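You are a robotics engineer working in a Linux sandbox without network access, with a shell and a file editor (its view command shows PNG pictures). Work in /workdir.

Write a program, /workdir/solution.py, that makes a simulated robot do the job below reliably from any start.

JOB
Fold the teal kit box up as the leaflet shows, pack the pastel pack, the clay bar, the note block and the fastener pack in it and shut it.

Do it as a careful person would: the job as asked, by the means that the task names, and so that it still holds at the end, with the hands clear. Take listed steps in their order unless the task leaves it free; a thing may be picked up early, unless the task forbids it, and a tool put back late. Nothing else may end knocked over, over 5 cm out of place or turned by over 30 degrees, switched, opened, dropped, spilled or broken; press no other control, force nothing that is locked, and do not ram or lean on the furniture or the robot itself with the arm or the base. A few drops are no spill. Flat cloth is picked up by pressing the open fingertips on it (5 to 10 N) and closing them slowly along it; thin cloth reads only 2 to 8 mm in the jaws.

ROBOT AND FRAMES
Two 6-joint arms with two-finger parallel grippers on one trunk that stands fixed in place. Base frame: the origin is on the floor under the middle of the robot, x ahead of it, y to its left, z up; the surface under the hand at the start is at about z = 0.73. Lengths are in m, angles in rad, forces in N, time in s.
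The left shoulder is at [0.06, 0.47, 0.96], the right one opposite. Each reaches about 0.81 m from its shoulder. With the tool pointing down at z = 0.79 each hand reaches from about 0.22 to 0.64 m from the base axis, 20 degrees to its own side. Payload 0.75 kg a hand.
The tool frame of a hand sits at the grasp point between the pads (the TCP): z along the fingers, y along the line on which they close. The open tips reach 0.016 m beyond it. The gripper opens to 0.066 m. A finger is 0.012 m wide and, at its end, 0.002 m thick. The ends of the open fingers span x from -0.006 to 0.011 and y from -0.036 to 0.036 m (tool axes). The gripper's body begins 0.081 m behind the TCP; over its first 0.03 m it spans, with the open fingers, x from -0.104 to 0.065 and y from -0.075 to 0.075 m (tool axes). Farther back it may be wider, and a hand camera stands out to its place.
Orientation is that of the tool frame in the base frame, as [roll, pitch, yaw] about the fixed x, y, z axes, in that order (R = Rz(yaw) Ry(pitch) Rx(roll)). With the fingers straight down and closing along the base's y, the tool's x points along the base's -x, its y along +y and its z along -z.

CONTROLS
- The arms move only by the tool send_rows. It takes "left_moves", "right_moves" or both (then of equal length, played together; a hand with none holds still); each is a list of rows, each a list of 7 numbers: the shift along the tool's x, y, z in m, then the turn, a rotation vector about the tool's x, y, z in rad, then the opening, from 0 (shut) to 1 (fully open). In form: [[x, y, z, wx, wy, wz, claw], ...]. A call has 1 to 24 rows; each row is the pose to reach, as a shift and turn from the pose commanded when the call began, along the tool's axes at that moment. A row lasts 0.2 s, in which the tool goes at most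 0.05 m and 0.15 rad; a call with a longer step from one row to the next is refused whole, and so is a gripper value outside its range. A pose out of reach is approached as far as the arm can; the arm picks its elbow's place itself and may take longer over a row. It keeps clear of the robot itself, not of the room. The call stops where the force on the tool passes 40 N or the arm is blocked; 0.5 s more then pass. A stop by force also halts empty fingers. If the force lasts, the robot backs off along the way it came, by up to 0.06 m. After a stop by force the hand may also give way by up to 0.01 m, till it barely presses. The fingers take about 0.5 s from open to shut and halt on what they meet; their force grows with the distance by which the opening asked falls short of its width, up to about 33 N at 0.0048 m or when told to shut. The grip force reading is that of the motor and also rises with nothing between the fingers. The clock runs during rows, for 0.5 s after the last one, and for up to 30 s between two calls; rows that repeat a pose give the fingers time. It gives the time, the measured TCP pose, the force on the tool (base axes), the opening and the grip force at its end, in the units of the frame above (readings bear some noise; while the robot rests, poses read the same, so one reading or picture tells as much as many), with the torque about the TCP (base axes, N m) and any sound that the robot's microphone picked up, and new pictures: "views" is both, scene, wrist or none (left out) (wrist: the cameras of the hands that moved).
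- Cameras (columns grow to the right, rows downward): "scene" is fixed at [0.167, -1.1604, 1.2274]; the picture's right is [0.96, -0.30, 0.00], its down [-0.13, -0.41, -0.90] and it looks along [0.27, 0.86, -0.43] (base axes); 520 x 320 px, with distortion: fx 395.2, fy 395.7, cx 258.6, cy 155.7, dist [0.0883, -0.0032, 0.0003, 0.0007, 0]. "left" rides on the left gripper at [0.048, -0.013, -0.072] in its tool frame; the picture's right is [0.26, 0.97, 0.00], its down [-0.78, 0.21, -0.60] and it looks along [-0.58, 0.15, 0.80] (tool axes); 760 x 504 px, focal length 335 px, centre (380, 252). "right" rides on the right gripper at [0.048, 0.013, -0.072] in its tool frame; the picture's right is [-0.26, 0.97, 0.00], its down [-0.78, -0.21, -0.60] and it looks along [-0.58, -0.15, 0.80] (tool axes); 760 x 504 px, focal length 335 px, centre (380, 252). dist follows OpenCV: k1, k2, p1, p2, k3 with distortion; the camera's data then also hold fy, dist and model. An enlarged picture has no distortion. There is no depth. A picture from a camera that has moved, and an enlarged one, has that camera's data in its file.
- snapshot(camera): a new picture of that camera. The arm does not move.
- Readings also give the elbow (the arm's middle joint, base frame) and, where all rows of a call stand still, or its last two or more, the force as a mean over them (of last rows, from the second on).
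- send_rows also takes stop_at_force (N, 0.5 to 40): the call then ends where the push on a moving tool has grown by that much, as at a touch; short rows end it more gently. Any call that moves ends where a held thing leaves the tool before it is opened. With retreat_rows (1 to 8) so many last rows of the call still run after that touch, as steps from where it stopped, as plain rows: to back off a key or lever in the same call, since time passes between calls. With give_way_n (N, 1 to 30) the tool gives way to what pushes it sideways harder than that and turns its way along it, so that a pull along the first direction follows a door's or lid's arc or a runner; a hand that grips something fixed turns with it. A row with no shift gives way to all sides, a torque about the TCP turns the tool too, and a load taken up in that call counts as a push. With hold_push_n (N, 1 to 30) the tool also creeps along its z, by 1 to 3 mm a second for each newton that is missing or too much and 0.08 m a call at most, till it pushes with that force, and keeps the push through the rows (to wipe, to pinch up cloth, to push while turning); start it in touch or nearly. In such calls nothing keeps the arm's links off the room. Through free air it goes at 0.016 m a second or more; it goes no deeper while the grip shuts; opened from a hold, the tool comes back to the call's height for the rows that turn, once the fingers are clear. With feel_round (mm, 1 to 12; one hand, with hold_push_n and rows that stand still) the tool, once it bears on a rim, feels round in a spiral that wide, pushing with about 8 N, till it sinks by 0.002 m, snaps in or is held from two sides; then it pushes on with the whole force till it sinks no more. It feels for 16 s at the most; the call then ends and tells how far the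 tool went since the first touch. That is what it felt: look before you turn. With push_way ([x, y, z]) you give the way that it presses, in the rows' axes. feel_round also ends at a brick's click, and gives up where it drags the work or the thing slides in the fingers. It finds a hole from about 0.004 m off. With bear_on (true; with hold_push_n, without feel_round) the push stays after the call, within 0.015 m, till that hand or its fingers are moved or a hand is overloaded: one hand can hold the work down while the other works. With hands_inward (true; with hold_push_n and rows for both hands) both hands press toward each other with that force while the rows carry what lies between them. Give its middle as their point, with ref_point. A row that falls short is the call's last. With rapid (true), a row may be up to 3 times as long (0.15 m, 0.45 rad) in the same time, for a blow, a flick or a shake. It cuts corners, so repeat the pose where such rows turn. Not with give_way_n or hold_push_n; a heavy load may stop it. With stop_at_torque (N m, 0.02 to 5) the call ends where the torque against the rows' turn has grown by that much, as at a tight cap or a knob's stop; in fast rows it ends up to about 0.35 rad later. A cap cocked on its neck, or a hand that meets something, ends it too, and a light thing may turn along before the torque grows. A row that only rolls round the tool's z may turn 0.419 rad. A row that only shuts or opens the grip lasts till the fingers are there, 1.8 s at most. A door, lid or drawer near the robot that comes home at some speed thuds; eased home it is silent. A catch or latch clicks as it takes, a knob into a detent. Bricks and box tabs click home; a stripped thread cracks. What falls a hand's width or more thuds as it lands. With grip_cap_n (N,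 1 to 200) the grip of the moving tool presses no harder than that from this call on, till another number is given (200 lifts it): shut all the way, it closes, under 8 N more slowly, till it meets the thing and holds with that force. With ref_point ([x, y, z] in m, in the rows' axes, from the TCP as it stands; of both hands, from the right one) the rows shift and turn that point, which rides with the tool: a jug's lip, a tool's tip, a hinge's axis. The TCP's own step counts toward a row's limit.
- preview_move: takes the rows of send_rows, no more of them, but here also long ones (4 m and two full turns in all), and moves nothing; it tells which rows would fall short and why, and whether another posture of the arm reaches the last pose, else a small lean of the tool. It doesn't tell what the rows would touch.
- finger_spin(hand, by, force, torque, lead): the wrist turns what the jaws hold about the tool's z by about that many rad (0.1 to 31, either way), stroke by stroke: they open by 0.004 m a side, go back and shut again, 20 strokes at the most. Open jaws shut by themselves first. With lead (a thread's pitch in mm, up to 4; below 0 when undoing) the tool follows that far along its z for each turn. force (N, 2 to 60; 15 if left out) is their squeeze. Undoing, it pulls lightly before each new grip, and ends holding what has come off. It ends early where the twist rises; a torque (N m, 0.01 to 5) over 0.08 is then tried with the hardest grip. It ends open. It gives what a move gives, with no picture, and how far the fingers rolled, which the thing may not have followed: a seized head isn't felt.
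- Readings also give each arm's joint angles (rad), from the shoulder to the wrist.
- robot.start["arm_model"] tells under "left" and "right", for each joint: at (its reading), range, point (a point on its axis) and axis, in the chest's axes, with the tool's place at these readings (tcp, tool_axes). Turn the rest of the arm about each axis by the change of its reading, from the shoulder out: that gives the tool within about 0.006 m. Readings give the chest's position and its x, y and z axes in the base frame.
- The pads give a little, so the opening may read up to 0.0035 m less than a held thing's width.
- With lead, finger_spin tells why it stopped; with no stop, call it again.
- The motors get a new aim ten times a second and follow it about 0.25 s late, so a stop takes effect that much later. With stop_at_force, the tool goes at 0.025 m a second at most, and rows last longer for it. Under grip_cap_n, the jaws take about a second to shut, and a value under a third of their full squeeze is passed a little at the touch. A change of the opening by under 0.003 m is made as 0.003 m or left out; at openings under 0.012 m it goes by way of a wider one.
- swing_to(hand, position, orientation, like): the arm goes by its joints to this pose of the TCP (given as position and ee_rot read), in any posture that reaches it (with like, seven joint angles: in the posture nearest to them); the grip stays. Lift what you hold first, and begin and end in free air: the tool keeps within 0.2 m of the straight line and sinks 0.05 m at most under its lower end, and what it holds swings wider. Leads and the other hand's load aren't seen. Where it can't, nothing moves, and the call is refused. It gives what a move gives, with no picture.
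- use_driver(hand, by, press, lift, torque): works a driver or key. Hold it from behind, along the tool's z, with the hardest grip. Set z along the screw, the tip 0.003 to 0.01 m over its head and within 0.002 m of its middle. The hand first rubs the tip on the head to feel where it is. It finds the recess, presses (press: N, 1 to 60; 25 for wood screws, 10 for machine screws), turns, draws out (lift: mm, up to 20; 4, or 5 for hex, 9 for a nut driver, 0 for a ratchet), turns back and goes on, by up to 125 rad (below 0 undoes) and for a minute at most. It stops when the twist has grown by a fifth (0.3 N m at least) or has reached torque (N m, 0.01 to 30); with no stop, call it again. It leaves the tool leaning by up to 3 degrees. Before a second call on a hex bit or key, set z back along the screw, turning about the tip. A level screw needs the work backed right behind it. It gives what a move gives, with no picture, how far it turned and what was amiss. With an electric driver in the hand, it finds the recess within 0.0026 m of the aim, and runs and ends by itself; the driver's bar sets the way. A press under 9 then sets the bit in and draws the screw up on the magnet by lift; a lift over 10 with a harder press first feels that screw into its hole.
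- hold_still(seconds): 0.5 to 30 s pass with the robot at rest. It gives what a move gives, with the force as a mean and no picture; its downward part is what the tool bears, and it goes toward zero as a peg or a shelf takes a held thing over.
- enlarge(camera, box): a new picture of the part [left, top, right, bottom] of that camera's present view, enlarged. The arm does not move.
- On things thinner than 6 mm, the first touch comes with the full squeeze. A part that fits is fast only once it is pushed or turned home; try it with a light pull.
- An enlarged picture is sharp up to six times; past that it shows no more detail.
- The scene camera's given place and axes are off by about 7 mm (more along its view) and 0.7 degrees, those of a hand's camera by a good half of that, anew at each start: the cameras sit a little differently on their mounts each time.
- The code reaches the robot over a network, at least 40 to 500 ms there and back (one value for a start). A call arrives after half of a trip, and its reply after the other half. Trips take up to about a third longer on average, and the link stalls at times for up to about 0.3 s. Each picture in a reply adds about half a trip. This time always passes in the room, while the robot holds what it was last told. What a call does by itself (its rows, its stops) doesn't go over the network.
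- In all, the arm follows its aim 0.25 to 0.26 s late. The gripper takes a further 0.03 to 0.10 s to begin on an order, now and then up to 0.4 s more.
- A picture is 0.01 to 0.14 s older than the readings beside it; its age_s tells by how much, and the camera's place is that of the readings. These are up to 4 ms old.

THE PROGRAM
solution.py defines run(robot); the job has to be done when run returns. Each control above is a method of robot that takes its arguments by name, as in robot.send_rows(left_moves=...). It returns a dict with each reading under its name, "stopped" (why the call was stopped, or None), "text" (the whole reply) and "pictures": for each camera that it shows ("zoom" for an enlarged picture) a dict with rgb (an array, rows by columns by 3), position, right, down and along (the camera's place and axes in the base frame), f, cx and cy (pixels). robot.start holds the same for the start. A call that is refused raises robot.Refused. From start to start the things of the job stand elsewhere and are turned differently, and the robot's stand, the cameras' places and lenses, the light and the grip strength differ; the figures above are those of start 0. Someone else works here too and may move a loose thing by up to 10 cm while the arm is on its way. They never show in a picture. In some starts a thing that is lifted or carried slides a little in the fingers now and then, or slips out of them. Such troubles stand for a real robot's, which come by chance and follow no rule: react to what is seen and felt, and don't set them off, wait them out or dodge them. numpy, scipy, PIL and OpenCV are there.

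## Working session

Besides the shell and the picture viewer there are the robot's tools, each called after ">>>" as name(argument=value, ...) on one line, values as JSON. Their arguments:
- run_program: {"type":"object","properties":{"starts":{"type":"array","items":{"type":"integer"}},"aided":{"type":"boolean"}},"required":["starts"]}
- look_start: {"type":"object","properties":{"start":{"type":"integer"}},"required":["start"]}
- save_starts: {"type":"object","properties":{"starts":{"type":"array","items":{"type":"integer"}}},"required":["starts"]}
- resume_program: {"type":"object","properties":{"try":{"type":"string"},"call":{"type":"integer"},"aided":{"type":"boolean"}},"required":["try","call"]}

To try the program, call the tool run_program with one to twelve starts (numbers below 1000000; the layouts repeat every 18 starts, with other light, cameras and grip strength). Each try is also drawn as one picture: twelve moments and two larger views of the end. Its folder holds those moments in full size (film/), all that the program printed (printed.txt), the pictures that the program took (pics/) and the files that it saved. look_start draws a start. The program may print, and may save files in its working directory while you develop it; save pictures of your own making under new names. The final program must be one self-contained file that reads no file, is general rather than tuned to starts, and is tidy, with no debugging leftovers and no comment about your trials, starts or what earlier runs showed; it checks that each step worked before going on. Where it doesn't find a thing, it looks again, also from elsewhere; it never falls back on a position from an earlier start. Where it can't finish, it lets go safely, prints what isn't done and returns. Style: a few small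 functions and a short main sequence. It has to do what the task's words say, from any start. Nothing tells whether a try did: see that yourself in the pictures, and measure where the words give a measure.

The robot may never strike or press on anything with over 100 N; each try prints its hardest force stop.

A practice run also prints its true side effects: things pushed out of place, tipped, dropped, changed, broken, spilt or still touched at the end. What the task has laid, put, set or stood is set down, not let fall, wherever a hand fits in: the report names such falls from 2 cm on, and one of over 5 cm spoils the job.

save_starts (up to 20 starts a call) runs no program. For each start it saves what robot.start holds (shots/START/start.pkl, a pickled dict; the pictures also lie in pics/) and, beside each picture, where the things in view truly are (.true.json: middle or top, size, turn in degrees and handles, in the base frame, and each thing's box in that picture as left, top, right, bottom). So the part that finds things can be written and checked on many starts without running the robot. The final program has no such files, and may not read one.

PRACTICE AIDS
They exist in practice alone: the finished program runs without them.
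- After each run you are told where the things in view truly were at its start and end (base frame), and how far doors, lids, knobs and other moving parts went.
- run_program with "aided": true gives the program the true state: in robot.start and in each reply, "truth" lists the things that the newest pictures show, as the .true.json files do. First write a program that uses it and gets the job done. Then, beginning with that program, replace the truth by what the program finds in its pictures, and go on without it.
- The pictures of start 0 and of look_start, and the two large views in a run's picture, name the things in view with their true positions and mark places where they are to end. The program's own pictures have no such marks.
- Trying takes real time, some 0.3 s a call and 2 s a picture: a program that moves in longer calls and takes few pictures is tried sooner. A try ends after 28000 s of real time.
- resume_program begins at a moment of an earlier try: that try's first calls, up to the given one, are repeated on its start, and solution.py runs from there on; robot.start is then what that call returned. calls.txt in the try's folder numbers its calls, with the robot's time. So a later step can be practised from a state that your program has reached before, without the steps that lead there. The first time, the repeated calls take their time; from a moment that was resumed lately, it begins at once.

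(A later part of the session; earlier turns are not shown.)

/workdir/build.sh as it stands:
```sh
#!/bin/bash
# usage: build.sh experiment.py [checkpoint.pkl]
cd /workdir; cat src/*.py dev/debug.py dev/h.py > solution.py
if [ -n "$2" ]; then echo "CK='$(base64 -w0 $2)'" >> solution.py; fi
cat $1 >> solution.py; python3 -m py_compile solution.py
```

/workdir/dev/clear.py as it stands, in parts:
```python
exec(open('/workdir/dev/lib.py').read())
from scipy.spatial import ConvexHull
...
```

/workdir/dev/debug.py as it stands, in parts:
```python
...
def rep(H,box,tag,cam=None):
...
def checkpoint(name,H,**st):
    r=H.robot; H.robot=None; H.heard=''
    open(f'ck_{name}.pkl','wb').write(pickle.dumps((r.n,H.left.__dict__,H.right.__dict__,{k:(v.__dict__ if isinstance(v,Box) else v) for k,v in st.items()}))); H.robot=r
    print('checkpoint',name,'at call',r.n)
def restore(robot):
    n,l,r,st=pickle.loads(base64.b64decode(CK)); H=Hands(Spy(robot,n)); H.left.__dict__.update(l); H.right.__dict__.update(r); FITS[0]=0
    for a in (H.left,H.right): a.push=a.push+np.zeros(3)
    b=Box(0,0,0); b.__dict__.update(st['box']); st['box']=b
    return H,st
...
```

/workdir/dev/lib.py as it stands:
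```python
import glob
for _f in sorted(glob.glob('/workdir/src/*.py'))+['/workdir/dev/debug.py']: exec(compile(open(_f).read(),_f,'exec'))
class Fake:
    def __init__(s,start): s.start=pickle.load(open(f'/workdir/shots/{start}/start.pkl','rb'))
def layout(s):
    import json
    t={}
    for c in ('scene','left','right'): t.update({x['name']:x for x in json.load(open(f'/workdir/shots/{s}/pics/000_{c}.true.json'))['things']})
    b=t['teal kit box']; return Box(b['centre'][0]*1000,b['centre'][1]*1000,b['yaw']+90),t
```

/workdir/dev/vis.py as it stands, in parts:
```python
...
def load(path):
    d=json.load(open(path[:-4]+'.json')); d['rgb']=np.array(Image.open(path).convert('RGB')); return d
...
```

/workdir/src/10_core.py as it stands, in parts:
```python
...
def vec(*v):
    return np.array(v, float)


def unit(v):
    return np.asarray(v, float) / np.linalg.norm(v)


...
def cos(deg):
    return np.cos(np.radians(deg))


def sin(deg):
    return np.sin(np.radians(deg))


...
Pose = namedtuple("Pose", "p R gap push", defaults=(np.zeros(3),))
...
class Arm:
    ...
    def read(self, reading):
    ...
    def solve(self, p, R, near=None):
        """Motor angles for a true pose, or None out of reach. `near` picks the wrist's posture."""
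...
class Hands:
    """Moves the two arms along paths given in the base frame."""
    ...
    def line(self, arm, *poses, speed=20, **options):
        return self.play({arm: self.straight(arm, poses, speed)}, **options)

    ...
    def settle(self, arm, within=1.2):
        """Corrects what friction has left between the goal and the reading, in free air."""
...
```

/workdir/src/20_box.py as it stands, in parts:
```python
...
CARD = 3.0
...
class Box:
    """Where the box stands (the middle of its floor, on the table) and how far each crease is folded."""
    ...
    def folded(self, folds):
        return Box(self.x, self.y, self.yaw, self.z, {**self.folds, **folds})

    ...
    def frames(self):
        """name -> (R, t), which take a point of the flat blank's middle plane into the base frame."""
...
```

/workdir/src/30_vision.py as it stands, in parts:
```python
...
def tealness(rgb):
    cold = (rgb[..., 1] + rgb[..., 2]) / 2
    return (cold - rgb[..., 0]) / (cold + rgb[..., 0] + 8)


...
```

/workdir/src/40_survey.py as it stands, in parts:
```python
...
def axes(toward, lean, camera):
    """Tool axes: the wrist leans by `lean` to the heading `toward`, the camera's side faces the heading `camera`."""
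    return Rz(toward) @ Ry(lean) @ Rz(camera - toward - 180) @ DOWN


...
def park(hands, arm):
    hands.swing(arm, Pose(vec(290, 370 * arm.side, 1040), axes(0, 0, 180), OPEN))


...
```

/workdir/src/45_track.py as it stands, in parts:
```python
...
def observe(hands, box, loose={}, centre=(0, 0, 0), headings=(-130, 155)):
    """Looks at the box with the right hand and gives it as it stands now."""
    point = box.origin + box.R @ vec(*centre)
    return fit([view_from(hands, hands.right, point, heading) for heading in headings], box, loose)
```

View /workdir/m.png

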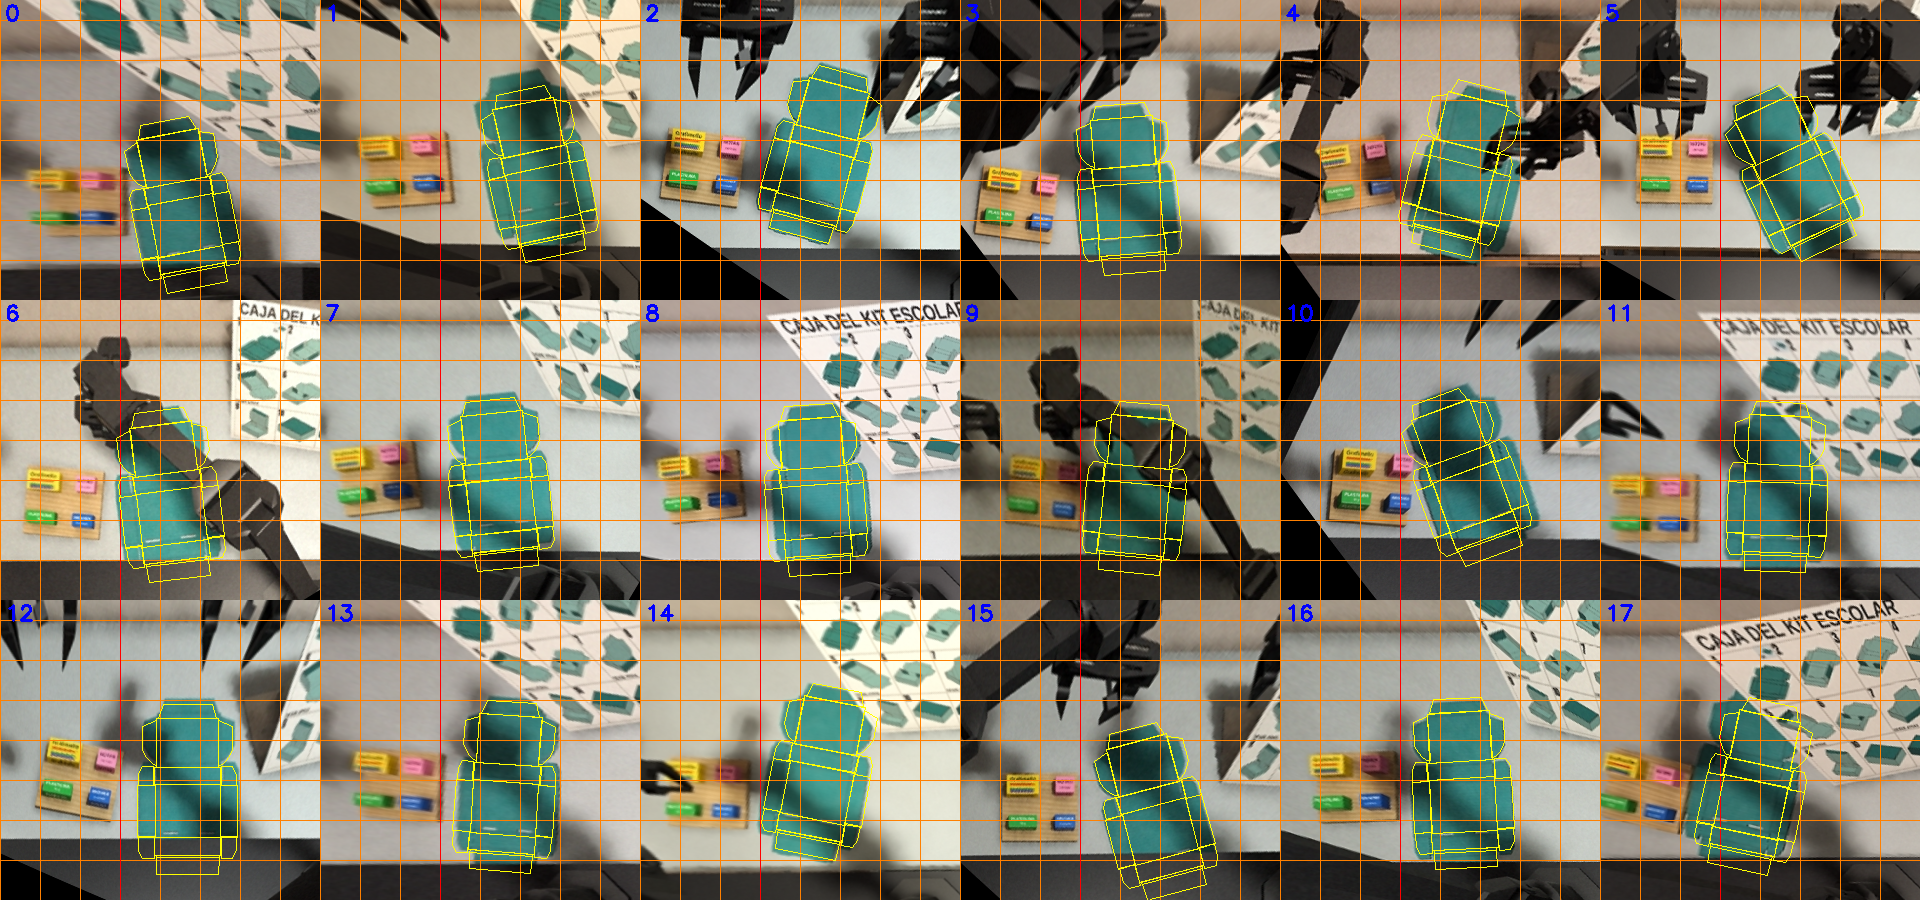

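```bash
cd /workdir; cat > src/50_fold.py <<'E'


# ---------------------------------------------------------------- folding

def heading(deg):
    return vec(cos(deg), sin(deg), 0)


def by_finger(box, point, toward, lean, gap, push=(0, 0, 0)):
    """The pose in which the finger on the side `toward` has its tip at the point; the jaws open along that heading."""
    R = axes(toward, lean, toward + (90 if toward > 0 else -90) * (1 if toward % 180 else -1) if toward % 180 else 90)
    y = R[:, 1] * np.sign(R[:, 1] @ heading(toward))
    return box.pose(vec(*point) - y * gap / 2, R, gap, push)


def raised(pose, height):
    return pose._replace(p=pose.p + (0, 0, height), push=np.zeros(3))


def hold_down(hands, arm, box, u, v, force=18):
    """Pins the box's floor to the table with the shut fingers of one hand, which leans out of the other's way."""
    lean, toward = (40, 100) if arm is hands.left else (25, -90)
    pose = box.pose((u, v, CARD + 1), axes(toward - box.yaw / 2, lean, toward + 90 * arm.side), 1.5, (0, 0, -force))
    hands.swing(arm, raised(pose, 110))
    hands.line(arm, raised(pose, 8))
    hands.line(arm, pose, speed=3)


def let_go(hands, arm):
    pose = arm.pose
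    hands.line(arm, raised(pose, 6), speed=3)
    hands.line(arm, raised(pose, 110))


class Swing:
    """The arc on which a panel turns up from the table: where its crease is, which way it lies, how far it reaches."""

    def __init__(self, box, crease, toward, reach, moment):
        self.box, self.crease, self.toward, self.reach, self.moment = box, vec(*crease, CARD / 2), toward, reach, moment

    def along(self, angle):
        return heading(self.toward) * cos(angle) + (0, 0, sin(angle))

    def at(self, angle, radius, below=CARD / 2):
        return self.crease + radius * self.along(angle) - below * self.along(angle + 90)

    def prise(self, hands, arm, lean, gap, angle):
        """Presses a fingertip against the panel's edge and lifts it by friction, far enough for it to stay ajar."""
        lift = self.moment / self.reach
        press = 2 + 1.8 * lift

        def pose(point, push=(0, 0, 0)):
            return by_finger(self.box, point, self.toward, lean, gap, push)

        start = self.at(0, self.reach + 4, 1)
        hands.swing(arm, raised(pose(start), 70))
        hands.line(arm, raised(pose(start), 7))
        hands.settle(arm)
        hands.line(arm, pose(start, (0, 0, -3)), speed=2)
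        REP(hands, self.box, 'stands')
        edge = self.at(0, self.reach, 1)
        hands.line(arm, pose(edge, -press * self.along(0) - (0, 0, 3)), speed=1.5)
        REP(hands, self.box, 'preload')
        hands.line(arm, *[pose(self.at(a, self.reach, 1), lift * share * self.along(a + 90) - press * self.along(a))
                          for a, share in zip(np.linspace(0, angle, 5), (0.4, 0.9, 1, 1, 1))], speed=25)
        REP(hands, self.box, 'pried', 'scene')
        hands.line(arm, pose(self.at(angle - 5, self.reach + 16)), speed=10)

    def hook(self, hands, arm, rest, angle, leans, gap):
        """Puts a fingertip under the edge of the panel that stands ajar and turns it to the angle."""
        def pose(a, clear=0):
            lean = np.interp(a, (rest, angle), leans)
            depth = min(15, 0.6 * self.reach * sin(a), self.reach * sin(a) - 4)
            down = -heading(self.toward) * sin(lean + 5) - (0, 0, cos(lean + 5))
            point = self.at(a, self.reach) + depth * down if a + lean < 85 else self.at(a, self.reach - depth)
            force = self.moment / self.reach * min(1, (a - rest) / 15) * (not clear)
            push = force * (1.2 * self.along(a + 90) - max(0, 1 - a / 70) * 1.5 * self.along(a))
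            return by_finger(self.box, point + clear * heading(self.toward), self.toward, lean, gap, push)

        hands.line(arm, pose(rest, 12), speed=12)
        REP(hands, self.box, 'ajar', 'scene')
        hands.line(arm, *[pose(a) for a in np.linspace(rest, angle, int((angle - rest) / 12) + 2)], speed=10)
        REP(hands, self.box, 'hooked', 'scene')
        return pose


def fold_side(hands, box, s):
    pusher, holder = (hands.left, hands.right)[::s]
    hold_down(hands, holder, box, 10, 0 if s > 0 else 35)
    swing = Swing(box, (-15, 81.5 * s), 90 * s, 43.1, 200)
    rest = box.folds.get(("side", s), 0)
    if rest < 12:
        swing.prise(hands, pusher, 14, 36, 48)
        rest = 17
    pose = swing.hook(hands, pusher, rest, 140, (16, 36), 36)
    hands.settle(pusher, 2)
    hands.robot.hold_still(seconds=12)
    REP(hands, box, 'set', 'scene')
    hands.line(pusher, *[pose(a, 1) for a in (125, 110, 95, 80)], pose(70, 8), raised(pose(70, 8), 70), speed=12)
    let_go(hands, holder)
E
python3 - <<'E'
s=open('/workdir/src/50_fold.py').read()
old=s[s.index("    R = axes(toward, lean, toward + (90"):s.index("    y = R[:, 1]")]
s=s.replace(old,"    R = axes(toward, lean, 180 if toward % 180 else CAMERA_ACROSS)\n").replace("def heading(deg):","CAMERA_ACROSS = -90\n\n\ndef heading(deg):")
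open('/workdir/src/50_fold.py','w').write(s)
E
cat > dev/h.py <<'E'
def shifted(pose,d): return pose._replace(p=pose.p+d)
def now(H,k): return H.robot.truth[k]['now']
def REP(H,box,tag,cam=None): rep(H,box,tag,cam)
E
cat > dev/e14.py <<'E'
def run(robot):
    H,st=restore(robot); box=st['box']; L,Rr=H.left,H.right
    for s in (-1,1):
        park(H,Rr)
        fold_side(H,box,s); park(H,L)
        box=observe(H,box,{('side',s):(0,120)}); rep(H,box,'seen')
    checkpoint('side',H,box=box)
E
cat > /tmp/t.py <<'E'
exec(open('/workdir/dev/clear.py').read())
H=Hands(Fake(7)); box=Box(400,-150,0)
for cam in (90,-90):
  for x in (243,330,560):
    p=box.pose((x-400,0,0),axes(180,10,cam),60); print(cam,x,H.right.solve(p.p,p.R))
E
python3 /tmp/t.py; ./build.sh dev/e14.py runs/019_start7/ck_survey.pkl
```

```text
90 243 None
90 330 [ 0.9  0.6  1.9 -0.3  0.6  2.7]
90 560 [ 0.6  1.   1.  -0.1  1.   2.2]
-90 243 [ 1.1  0.5  2.1 -0.3  0.5 -0.1]
-90 330 [ 0.9  0.6  1.9 -0.3  0.6 -0.4]
-90 560 [ 0.6  1.   0.9 -0.1  1.  -0.9]
```

>>> resume_program(try="runs/019_start7", call=51, aided=true)

```text
start 7: the program ran to its end; ended at 237 s after 56 calls; force stops 0; side effects: none; picture: runs/025_start7/film.png
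truly, at the start (base frame, m): teal kit box middle [0.335, -0.153, 0.731], turned -84.0 degrees; pastel pack middle [0.423, 0.202, 0.747], turned -82.0 degrees; teal kit box inside top [0.337, -0.152, 0.733], turned -84.0 degrees; clay bar middle [0.333, 0.19, 0.748], turned -82.0 degrees; note block middle [0.436, 0.1, 0.747], turned -82.0 degrees; fastener pack middle [0.347, 0.088, 0.748], turned -82.0 degrees; school goods board middle [0.384, 0.151, 0.734], turned -82.0 degrees; teal kit box left front ear middle [0.235, -0.06, 0.731], turned to -0.0 degrees (shut 90.0, open 0.0); teal kit box left side middle [0.325, -0.05, 0.731], turned to 0.0 degrees (shut 90.0, open 0.0); teal kit box front wall middle [0.248, -0.162, 0.731], turned to -0.0 degrees (shut 90.0, open 0.0); teal kit box wall top middle [0.223, -0.164, 0.731], turned to -0.0 degrees (shut 90.0, open 0.0); teal kit box inner wall middle [0.198, -0.167, 0.731], turned to -0.0 degrees (shut 90.0, open 0.0); teal kit box left back ear middle [0.412, -0.041, 0.731], turned to 0.0 degrees (shut 90.0, open 0.0); teal kit box left lid wing middle [0.499, -0.042, 0.731], turned to 0.0 degrees (shut 90.0, open 0.0); teal kit box back wall middle [0.423, -0.143, 0.731], turned to -0.0 degrees (shut 90.0, open 0.0); teal kit box right front ear middle [0.256, -0.265, 0.731], turned to -0.0 degrees (shut 90.0, open 0.0)
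truly, at the end (base frame, m): teal kit box middle [0.336, -0.152, 0.731], turned -84.0 degrees; pastel pack middle [0.423, 0.202, 0.747], turned -82.0 degrees; teal kit box inside top [0.338, -0.152, 0.733], turned -84.0 degrees; clay bar middle [0.333, 0.19, 0.748], turned -82.0 degrees; note block middle [0.436, 0.1, 0.747], turned -82.0 degrees; fastener pack middle [0.347, 0.088, 0.748], turned -82.0 degrees; teal kit box wall top middle [0.224, -0.164, 0.732], turned to 0.0 degrees (shut 90.0, open 0.0); teal kit box front wall middle [0.248, -0.161, 0.732], turned to 0.1 degrees (shut 90.0, open 0.0); teal kit box left front ear middle [0.236, -0.059, 0.734], turned to -0.0 degrees (shut 90.0, open 0.0); teal kit box inner wall middle [0.199, -0.166, 0.732], turned to 0.0 degrees (shut 90.0, open 0.0); teal kit box right front ear middle [0.255, -0.245, 0.753], turned to -0.3 degrees (shut 90.0, open 0.0); teal kit box left side middle [0.326, -0.05, 0.734], turned to 5.5 degrees (shut 90.0, open 0.0); teal kit box right side middle [0.345, -0.236, 0.753], turned to 83.3 degrees (shut 90.0, open 0.0); teal kit box left back ear middle [0.413, -0.041, 0.734], turned to 0.1 degrees (shut 90.0, open 0.0); teal kit box back wall middle [0.424, -0.143, 0.732], turned to 0.0 degrees (shut 90.0, open 0.0); teal kit box right back ear middle [0.432, -0.227, 0.753], turned to -0.3 degrees (shut 90.0, open 0.0)
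truly, parts that move: teal kit box left front ear turns from 90 (shut) to 0 (open) degrees: -0 at the start, -0 to -0 on the way, -0 at the end; teal kit box left side turns from 90 (shut) to 0 (open) degrees: 0 at the start, 0 to 5.5 on the way, 5.5 at the end; teal kit box front wall turns from 90 (shut) to 0 (open) degrees: -0 at the start, -0 to 0.1 on the way, 0.1 at the end; teal kit box wall top turns from 90 (shut) to 0 (open) degrees: -0 at the start, -0 to -0 on the way, 0 at the end; teal kit box inner wall turns from 90 (shut) to 0 (open) degrees: -0 at the start, -0 to -0 on the way, 0 at the end; teal kit box left back ear turns from 90 (shut) to 0 (open) degrees: 0 at the start, 0 to 0.1 on the way, 0.1 at the end; teal kit box left lid wing turns from 90 (shut) to 0 (open) degrees: 0 at the start, 0 to 0 on the way, 0 at the end; teal kit box back wall turns from 90 (shut) to 0 (open) degrees: -0 at the start, -0 to 0.1 on the way, 0 at the end
[58] stands:  box(-6 -4 -0 y0 t0) |l 7 34 3.5 e -3.4 -0.7 -0.5 F -5 8 26 w0.0 g0 |r -17 -112 4.3 e -1.9 -0.8 -0.6 F -3 -2 8 w35.8 g0
[59] preload:  box(-6 -4 -0 y0 t0) |l 7 34 3.4 e -3.3 -0.8 -0.6 F -5 10 29 w0.3 g0 |r -16 -107 4.5 e -1.4 -0.2 -0.4 F -6 -14 9 w37.4 g5
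[61] pried: RS=8 box(-6 -4 -0 y0 t0) |l 7 34 3.5 e -3.4 -0.8 -0.5 F -4 9 28 w0.0 g0 |r -22 -77 37.9 e -6.7 16.2 0.7 F -0 -0 -4 w35.8 g0
[64] ajar: RS=8 box(-6 -4 -0 y0 t0) |l 7 34 3.4 e -3.4 -0.9 -0.6 F -4 8 27 w0.0 g0 |r -14 -115 10.1 e 0.6 0.0 -0.5 F 1 2 2 w35.8 g0
[66] hooked: RBE=-10 RFE=-10 RS=139 box(-6 -4 -0 y0 t0) |l 7 34 3.4 e -3.3 -0.9 -0.6 F -4 7 27 w0.0 g0 |r -14 -48 32.0 e 0.6 -1.2 0.7 F -0 -5 11 w35.8 g0
[68] set: RBE=-12 RFE=-12 RS=140 box(-6 -4 -0 y0 t0) |l 7 34 3.4 e -3.3 -0.9 -0.6 F -4 7 27 w0.0 g0 |r -14 -48 32.0 e 0.6 -1.2 0.7 F -0 -5 11 w35.8 g0
  fit1: 341.3 -150.0 5.6 RS=84~1 n=239/310
[78] seen: RS=83 box(-5 -2 -0 y0 t0)
[85] stands: RS=83 box(-5 -2 -0 y0 t0) |l -15 112 4.2 e -0.5 0.5 -0.7 F 1 1 9 w35.8 g1 |r 9 -0 2.9 e -1.1 -0.3 -1.1 F -4 -6 26 w0.0 g0
[86] preload: RS=83 box(-5 -2 -0 y0 t0) |l -18 106 4.6 e -2.9 -1.4 -0.3 F -4 20 3 w36.8 g4 |r 9 -0 2.8 e -1.1 -0.3 -1.2 F -4 -7 27 w0.0 g0
[88] pried: LS=6 RS=83 box(-5 -2 -0 y0 t0) |l -33 81 37.1 e -18.1 -12.4 -0.2 F -3 10 2 w35.5 g0 |r 9 -0 2.9 e -1.1 -0.3 -1.1 F -5 -5 25 w0.0 g0
[91] ajar: LS=6 RS=83 box(-5 -2 -0 y0 t0) |l -16 115 11.3 e -0.6 0.1 0.7 F 1 -2 2 w35.5 g0 |r 9 -0 2.9 e -1.0 -0.1 -1.1 F -5 -6 27 w0.0 g0
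[93] hooked: LS=6 RS=83 box(-5 -2 -0 y0 t0) |l -23 46 23.5 e -7.7 0.1 -7.8 F -0 -2 3 w35.5 g0 |r 9 -0 2.9 e -1.0 -0.1 -1.1 F -3 -4 25 w0.0 g0
[97] set: LS=6 RS=83 box(-5 -1 -0 y0 t0) |l -14 46 30.6 e 1.5 -0.1 -0.7 F 2 -3 -3 w35.5 g0 |r 9 0 2.9 e -0.9 0.0 -1.1 F -3 -4 26 w0.0 g0
  fit2: 341.5 -150.0 5.7 LS=5~1 RS=85~1 n=236/304
[107] seen: LS=6 RS=83 box(-5 -2 -0 y0 t0)
checkpoint side at call 107
```

```bash
cd /workdir; python3 - <<'E'
s=open('/workdir/src/50_fold.py').read()
s=s[:s.index("class Swing:")].replace("force=18","force=16")
s+='''class Arc:
    """The arc on which a panel turns up from the table: where its crease is, which way it lies, how far it reaches."""

    def __init__(self, box, crease, toward, reach, moment):
        self.box, self.crease, self.toward, self.reach = box, vec(*crease, CARD / 2), toward, reach
        self.lift = moment / reach

    def along(self, angle):
        return heading(self.toward) * cos(angle) + (0, 0, sin(angle))

    def pose(self, angle, depth, lean, gap, push=(0, 0, 0), clear=0):
        """The outer finger against the panel's edge, with its tip `depth` beyond it, or `clear` farther out."""
        edge = self.crease + self.reach * self.along(angle) - CARD / 2 * self.along(angle + 90)
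        tip = edge - depth * self.along(max(angle, 85 - lean)) + clear * heading(self.toward)
        return by_finger(self.box, tip, self.toward, lean, gap, push)

    def turn_up(self, hands, arm, rest, angle, leans, gap):
        """Presses a fingertip on the edge and lifts it by friction until the tip is under it and turns it on."""
        first = min(15, self.reach * sin(rest))

        def pose(a, clear=0):
            depth = np.interp(a, (rest + 25, rest + 55), (first, 15 if first > 2 else first))
            press = (3 + 2.3 * self.lift) * np.interp(a, (25, 75), (1 - first / 30, 0 if first > 2 else 1))
            lift = self.lift * np.interp(a, (rest, rest + 14, 60, 90), (0, 1, 1, 1.4))
            push = lift * self.along(a + 90) - press * self.along(a)
            return self.pose(a, depth, np.interp(a, (rest + 20, angle), leans), gap, push * (not clear), clear)

        start, down = pose(rest, 5), vec(0, 0, -3 * (first < 15))
        hands.swing(arm, raised(start, 70))
        hands.line(arm, raised(start, 7))
        hands.settle(arm)
        hands.line(arm, start._replace(push=down), speed=2)
        hands.line(arm, pose(rest)._replace(push=pose(rest).push + down), speed=1.5)
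        REP(hands, self.box, 'preload')
        hands.line(arm, *[pose(a) for a in np.linspace(rest, angle, int((angle - rest) / 11) + 2)], speed=16)
        REP(hands, self.box, 'turned', 'scene')
        return pose


def fold_side(hands, box, s):
    pusher, holder = (hands.left, hands.right)[::s]
    hold_down(hands, holder, box, 10, 0 if s > 0 else 35)
    arc, rest = Arc(box, (-15, 81.5 * s), 90 * s, 43.1, 200), box.folds.get(("side", s), 0)
    if rest < 4:
        back = [arc.turn_up(hands, pusher, 0, 42, (9, 9), 56)(38, 16)]
    else:
        pose = arc.turn_up(hands, pusher, rest, 140, (14, 36), 36)
        hands.settle(pusher, 2)
        hands.robot.hold_still(seconds=12)
        back = [pose(a, 1) for a in (125, 110, 95, 80)] + [pose(70, 8)]
    hands.line(pusher, *back, raised(back[-1], 70), speed=12)
    let_go(hands, holder)


def fold_ear(hands, box, end, s):
    """Pushes a front (end = -1) or back (end = 1) ear round and well past square, so that it stays turned in."""
    pusher, holder = (hands.left, hands.right)[::s]
    name = ("front ear" if end < 0 else "back ear", s)
    hold_down(hands, holder, box, -25 * end, 0 if s > 0 else 15)
    R = axes(90 * s + 15 - box.yaw / 2, 30, 180) if s > 0 else axes(-120, 10, 180)
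    corners = np.array([(x, y, -d) for d in (0, 16) for x in (-4.9 - 0.347 * d, 4.9 + 0.206 * d)
                        for y in (-3 - 0.425 * d, 3 + 0.425 * d)]) @ (box.R @ R).T

    def pose(angle, clear=0):
        Rp, tp = box.folded({name: angle}).frames()[name]
        point, normal = tp + Rp @ (end * (63.2 + 31), s * 107, -CARD / 2 - clear), unit(Rp[:, 2] * (1, 1, 0))
        lead = corners[(corners @ normal).argmax()] * (1, 1, 0)
        point[2] = box.z + 27
        return Pose(point - normal * (lead @ normal) - 0.5 * corners[4:].mean(0) * (1, 1, 0) * (1 - np.abs(normal)),
                    box.R @ R, 1.5, normal * 2 * (not clear) * min(1, (angle - rest) / 15))

    rest = box.folds.get(name, 0)
    hands.swing(pusher, raised(pose(rest, 8), 70))
    hands.line(pusher, pose(rest, 8))
    hands.line(pusher, *[pose(a) for a in np.linspace(rest, 132, 10)], speed=7)
    REP(hands, box, 'pushed', 'scene')
    hands.settle(pusher, 2)
    hands.robot.hold_still(seconds=10)
    REP(hands, box, 'set', 'scene')
    hands.line(pusher, *[pose(a, 1) for a in (115, 100, 85, 70)], pose(60, 4), raised(pose(60, 4), 70), speed=10)
    let_go(hands, holder)
'''
open('/workdir/src/50_fold.py','w').write(s)
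E
cat > dev/e14.py <<'E'
def look(H,box,loose):
    park(H,H.left); box=observe(H,box,loose); rep(H,box,'seen'); park(H,H.right); return box
def run(robot):
    H,st=restore(robot); box=st['box']; L,Rr=H.left,H.right
    park(H,Rr)
    for s in (-1,1):
        for i in range(4):
            fold_side(H,box,s); box=look(H,box,{('side',s):(0,120)})
            if box.folds['side',s]>76: break
    checkpoint('side',H,box=box)
    for s in (-1,1):
        fold_ear(H,box,-1,s); box=look(H,box,{('front ear',s):(-12,120),('side',s):(60,100)})
    checkpoint('ears',H,box=box)
E
./build.sh dev/e14.py runs/019_start7/ck_survey.pkl
```

```text
(no output)
```

>>> resume_program(try="runs/019_start7", call=51, aided=true)

```text
start 7: the program ran to its end; ended at 440 s after 137 calls; force stops 1, the hardest at 40 N; side effects: none; picture: runs/026_start7/film.png
truly, at the start (base frame, m): teal kit box middle [0.335, -0.153, 0.731], turned -84.0 degrees; pastel pack middle [0.423, 0.202, 0.747], turned -82.0 degrees; teal kit box inside top [0.337, -0.152, 0.733], turned -84.0 degrees; clay bar middle [0.333, 0.19, 0.748], turned -82.0 degrees; note block middle [0.436, 0.1, 0.747], turned -82.0 degrees; fastener pack middle [0.347, 0.088, 0.748], turned -82.0 degrees; school goods board middle [0.384, 0.151, 0.734], turned -82.0 degrees; teal kit box left front ear middle [0.235, -0.06, 0.731], turned to -0.0 degrees (shut 90.0, open 0.0); teal kit box left side middle [0.325, -0.05, 0.731], turned to 0.0 degrees (shut 90.0, open 0.0); teal kit box front wall middle [0.248, -0.162, 0.731], turned to -0.0 degrees (shut 90.0, open 0.0); teal kit box wall top middle [0.223, -0.164, 0.731], turned to -0.0 degrees (shut 90.0, open 0.0); teal kit box inner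 wall middle [0.198, -0.167, 0.731], turned to -0.0 degrees (shut 90.0, open 0.0); teal kit box left back ear middle [0.412, -0.041, 0.731], turned to 0.0 degrees (shut 90.0, open 0.0); teal kit box left lid wing middle [0.499, -0.042, 0.731], turned to 0.0 degrees (shut 90.0, open 0.0); teal kit box back wall middle [0.423, -0.143, 0.731], turned to -0.0 degrees (shut 90.0, open 0.0); teal kit box right front ear middle [0.256, -0.265, 0.731], turned to -0.0 degrees (shut 90.0, open 0.0)
truly, at the end (base frame, m): teal kit box middle [0.359, -0.167, 0.731], turned -68.0 degrees; pastel pack middle [0.423, 0.202, 0.747], turned -82.0 degrees; teal kit box inside top [0.361, -0.166, 0.733], turned -68.0 degrees; clay bar middle [0.333, 0.19, 0.748], turned -82.0 degrees; note block middle [0.436, 0.1, 0.747], turned -82.0 degrees; fastener pack middle [0.347, 0.088, 0.748], turned -82.0 degrees; teal kit box right front ear middle [0.308, -0.278, 0.753], turned to 0.5 degrees (shut 90.0, open 0.0); teal kit box right side middle [0.391, -0.244, 0.753], turned to 83.7 degrees (shut 90.0, open 0.0); teal kit box inner wall middle [0.232, -0.219, 0.733], turned to 0.7 degrees (shut 90.0, open 0.0); teal kit box wall top middle [0.255, -0.21, 0.732], turned to 1.0 degrees (shut 90.0, open 0.0); teal kit box front wall middle [0.278, -0.2, 0.732], turned to 0.2 degrees (shut 90.0, open 0.0); teal kit box right back ear middle [0.472, -0.211, 0.753], turned to 0.5 degrees (shut 90.0, open 0.0); teal kit box left front ear middle [0.245, -0.126, 0.753], turned to 4.1 degrees (shut 90.0, open 0.0); school goods board middle [0.384, 0.151, 0.734], turned -82.0 degrees; teal kit box left side middle [0.327, -0.089, 0.753], turned to 84.0 degrees (shut 90.0, open 0.0); teal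 kit box back wall middle [0.441, -0.133, 0.731], turned to -0.0 degrees (shut 90.0, open 0.0)
truly, parts that move: teal kit box left front ear turns from 90 (shut) to 0 (open) degrees: -0 at the start, -13.9 to 15.5 on the way, 4.1 at the end; teal kit box left side turns from 90 (shut) to 0 (open) degrees: 0 at the start, 0 to 141 on the way, 84 at the end; teal kit box front wall turns from 90 (shut) to 0 (open) degrees: -0 at the start, -9.7 to 0.3 on the way, 0.2 at the end; teal kit box wall top turns from 90 (shut) to 0 (open) degrees: -0 at the start, -0 to 2.9 on the way, 1 at the end; teal kit box inner wall turns from 90 (shut) to 0 (open) degrees: -0 at the start, -0 to 4.5 on the way, 0.7 at the end; teal kit box left back ear turns from 90 (shut) to 0 (open) degrees: 0 at the start, -13.8 to 0.1 on the way, -1.2 at the end; teal kit box left lid wing turns from 90 (shut) to 0 (open) degrees: 0 at the start, 0 to 0 on the way, 0 at the end; teal kit box back wall turns from 90 (shut) to 0 (open) degrees: -0 at the start, -0 to 2.6 on the way, -0 at the end
9 0.1 -0.2 F -4 -16 5 w57.9 g6
[61] turned: RS=44 box(-6 -4 -0 y0 t0) |l 7 34 3.6 e -3.1 -0.8 -0.4 F -3 8 25 w0.3 g0 |r -16 -86 33.3 e -1.2 0.8 -0.3 F -3 -15 2 w57.9 g6
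  fit1: 340.7 -149.7 5.8 RS=19~1 n=274/340
[71] seen: RS=18 box(-6 -2 -0 y0 t0)
[82] preload:  box(-5 -3 -0 y0 t0) |l 9 35 3.7 e -0.8 -0.2 -0.3 F -5 10 26 w1.0 g0 |r -16 -107 4.2 e -1.2 -6.8 -1.0 F -11 -19 16 w37.8 g6
[84] turned: RBE=-11 RFE=-11 RS=140 box(-5 -3 -0 y0 t0) |l 9 35 3.7 e -0.8 -0.3 -0.3 F -3 10 25 w0.6 g0 |r -15 -47 32.5 e 0.3 -0.3 1.2 F -1 -6 12 w35.8 g0
  fit2: 340.5 -149.3 5.6 RS=85~1 n=251/322
[95] seen: RS=84 box(-6 -2 -0 y0 t0)
[106] preload: RS=84 box(-6 -2 -0 y0 t0) |l -17 95 4.5 e -2.2 -1.6 0.1 F -5 26 5 w57.3 g6 |r 8 -2 2.9 e -1.6 -2.2 -1.1 F -7 -6 24 w1.0 g0
[108] turned: LS=38 RS=84 box(-5 -2 -0 y0 t0) |l -17 87 30.1 e -2.3 0.2 -3.5 F -5 27 6 w57.6 g7 |r 8 -2 2.8 e -1.6 -2.3 -1.2 F -7 -7 24 w1.0 g0
  fit3: 340.9 -148.8 5.7 LS=16~1 RS=85~1 n=236/307
[118] seen: LS=15 RS=84 box(-5 -2 -0 y0 t0)
[129] preload: LS=15 RS=84 box(-5 -1 -0 y0 t0) |l -16 102 4.3 e -0.6 -0.1 -0.7 F -5 19 9 w36.5 g4 |r 8 -1 2.6 e -2.3 -1.2 -1.4 F -4 -6 23 w0.0 g0
[131] turned: LBE=-9 LFE=-9 LS=139 RS=84 box(-5 -1 -0 y0 t0) |l -15 47 31.1 e 0.0 0.6 -0.2 F 1 4 11 w35.8 g1 |r 8 -1 2.6 e -2.2 -1.2 -1.4 F -4 -4 22 w0.0 g0
  fit4: 340.9 -146.2 5.7 LS=89~1 RS=84~1 n=215/307
[142] seen: LS=84 RS=84 box(-5 -4 1 y0 t0)
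checkpoint side at call 143
[150] pushed: LS=83 RBE=-6 RFE=-5 RS=137 box(-3 0 -0 y-1 t0) |l 24 14 3.5 e -1.5 -1.1 -0.5 F -2 7 23 w0.6 g0 |r -57 -58 24.9 e -2.7 -8.4 -2.1 F -9 -9 7 w0.3 g0
[155] set: LS=83 RBE=-11 RFE=-11 RS=139 box(-3 0 -0 y-1 t0) |l 24 14 3.6 e -1.4 -1.2 -0.4 F -3 7 23 w0.6 g0 |r -50 -50 28.2 e 4.2 -0.9 1.2 F 4 -4 -1 w0.0 g0
  fit5: 341.1 -140.1 5.0 LS=87~1 RS=86~1 RFE=0~1 n=247/323
[165] seen: LS=83 RS=84 box(-5 -2 -0 y-0 t0)
[173] pushed: back=3 front=-10 inner=4 LBE=-3? LFE=15 LS=126 RS=84 top=3 box(6 -8 3 y6 t2) |l -86 43 27.3 e -28.9 -2.9 0.3 F -14 21 10 w1.3 g0 |r 35 -7 5.2 e 9.6 -7.0 1.2 F -0 -6 22 w0.3 g0
   ! 175 stopped in row 2 (right hand): the force on the tool passed its limit at 40 N (the readings are from after the stop); the commanded pose is now the measured one
[177] set: LBE=-1 LFE=4 LS=86 RS=84 box(16 -23 1 y16 t0) |l -63 45 24.8 e 0.0 0.0 0.0 F -0 1 0 w1.9 g0 |r 40 -10 3.8 e 0.0 0.0 0.0 F -0 0 -2 w0.6 g0
  fit6: 364.6 -164.8 22.4 LS=86~1 LFE=6~1 RS=87~1 n=244/285
[187] seen: LBE=-1 LFE=4 LS=84 RS=84 box(-6 -2 -0 y-0 t0)
checkpoint ears at call 188
```

View /workdir/runs/026_start7/fit04.jpg

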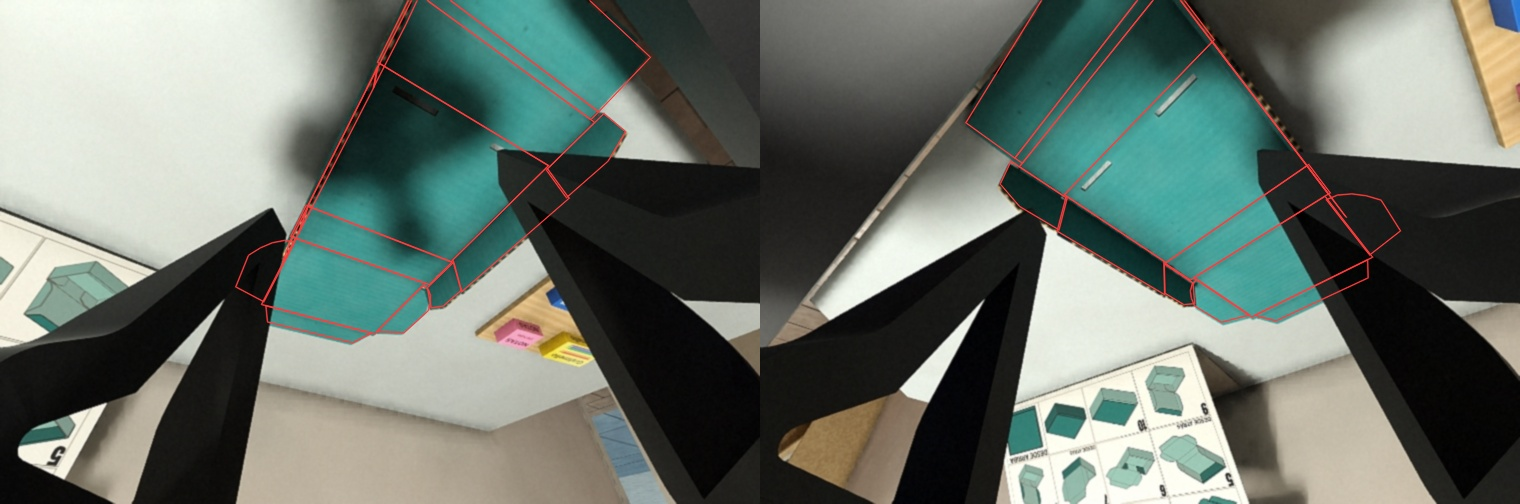

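```bash
cd /workdir; cat > /tmp/t.py <<'E'
exec(open('/workdir/dev/lib.py').read())
V,b,l=pickle.load(open('runs/026_start7/fit04.pkl','rb'))
ims=[cv2.imdecode(v[0],1).astype(np.float32) for v in V]
crops=[ims[0][90:330,400:660],ims[1][0:240,400:660],ims[1][130:370,220:480]]
up=lambda a: cv2.resize(a,None,fx=2,fy=2,interpolation=cv2.INTER_CUBIC)
top=np.hstack([up(c[...,::-1]) for c in crops]); bot=np.hstack([up(np.repeat(((tealness(c)+.2)*250)[...,None],3,2)) for c in crops])
cv2.imwrite('m.png',np.clip(np.vstack([top*1.3,bot]),0,255))
E
python3 /tmp/t.py
```

```text
[ WARN:0@0.366] global loadsave.cpp:1063 imwrite_ Unsupported depth image for selected encoder is fallbacked to CV_8U.
```

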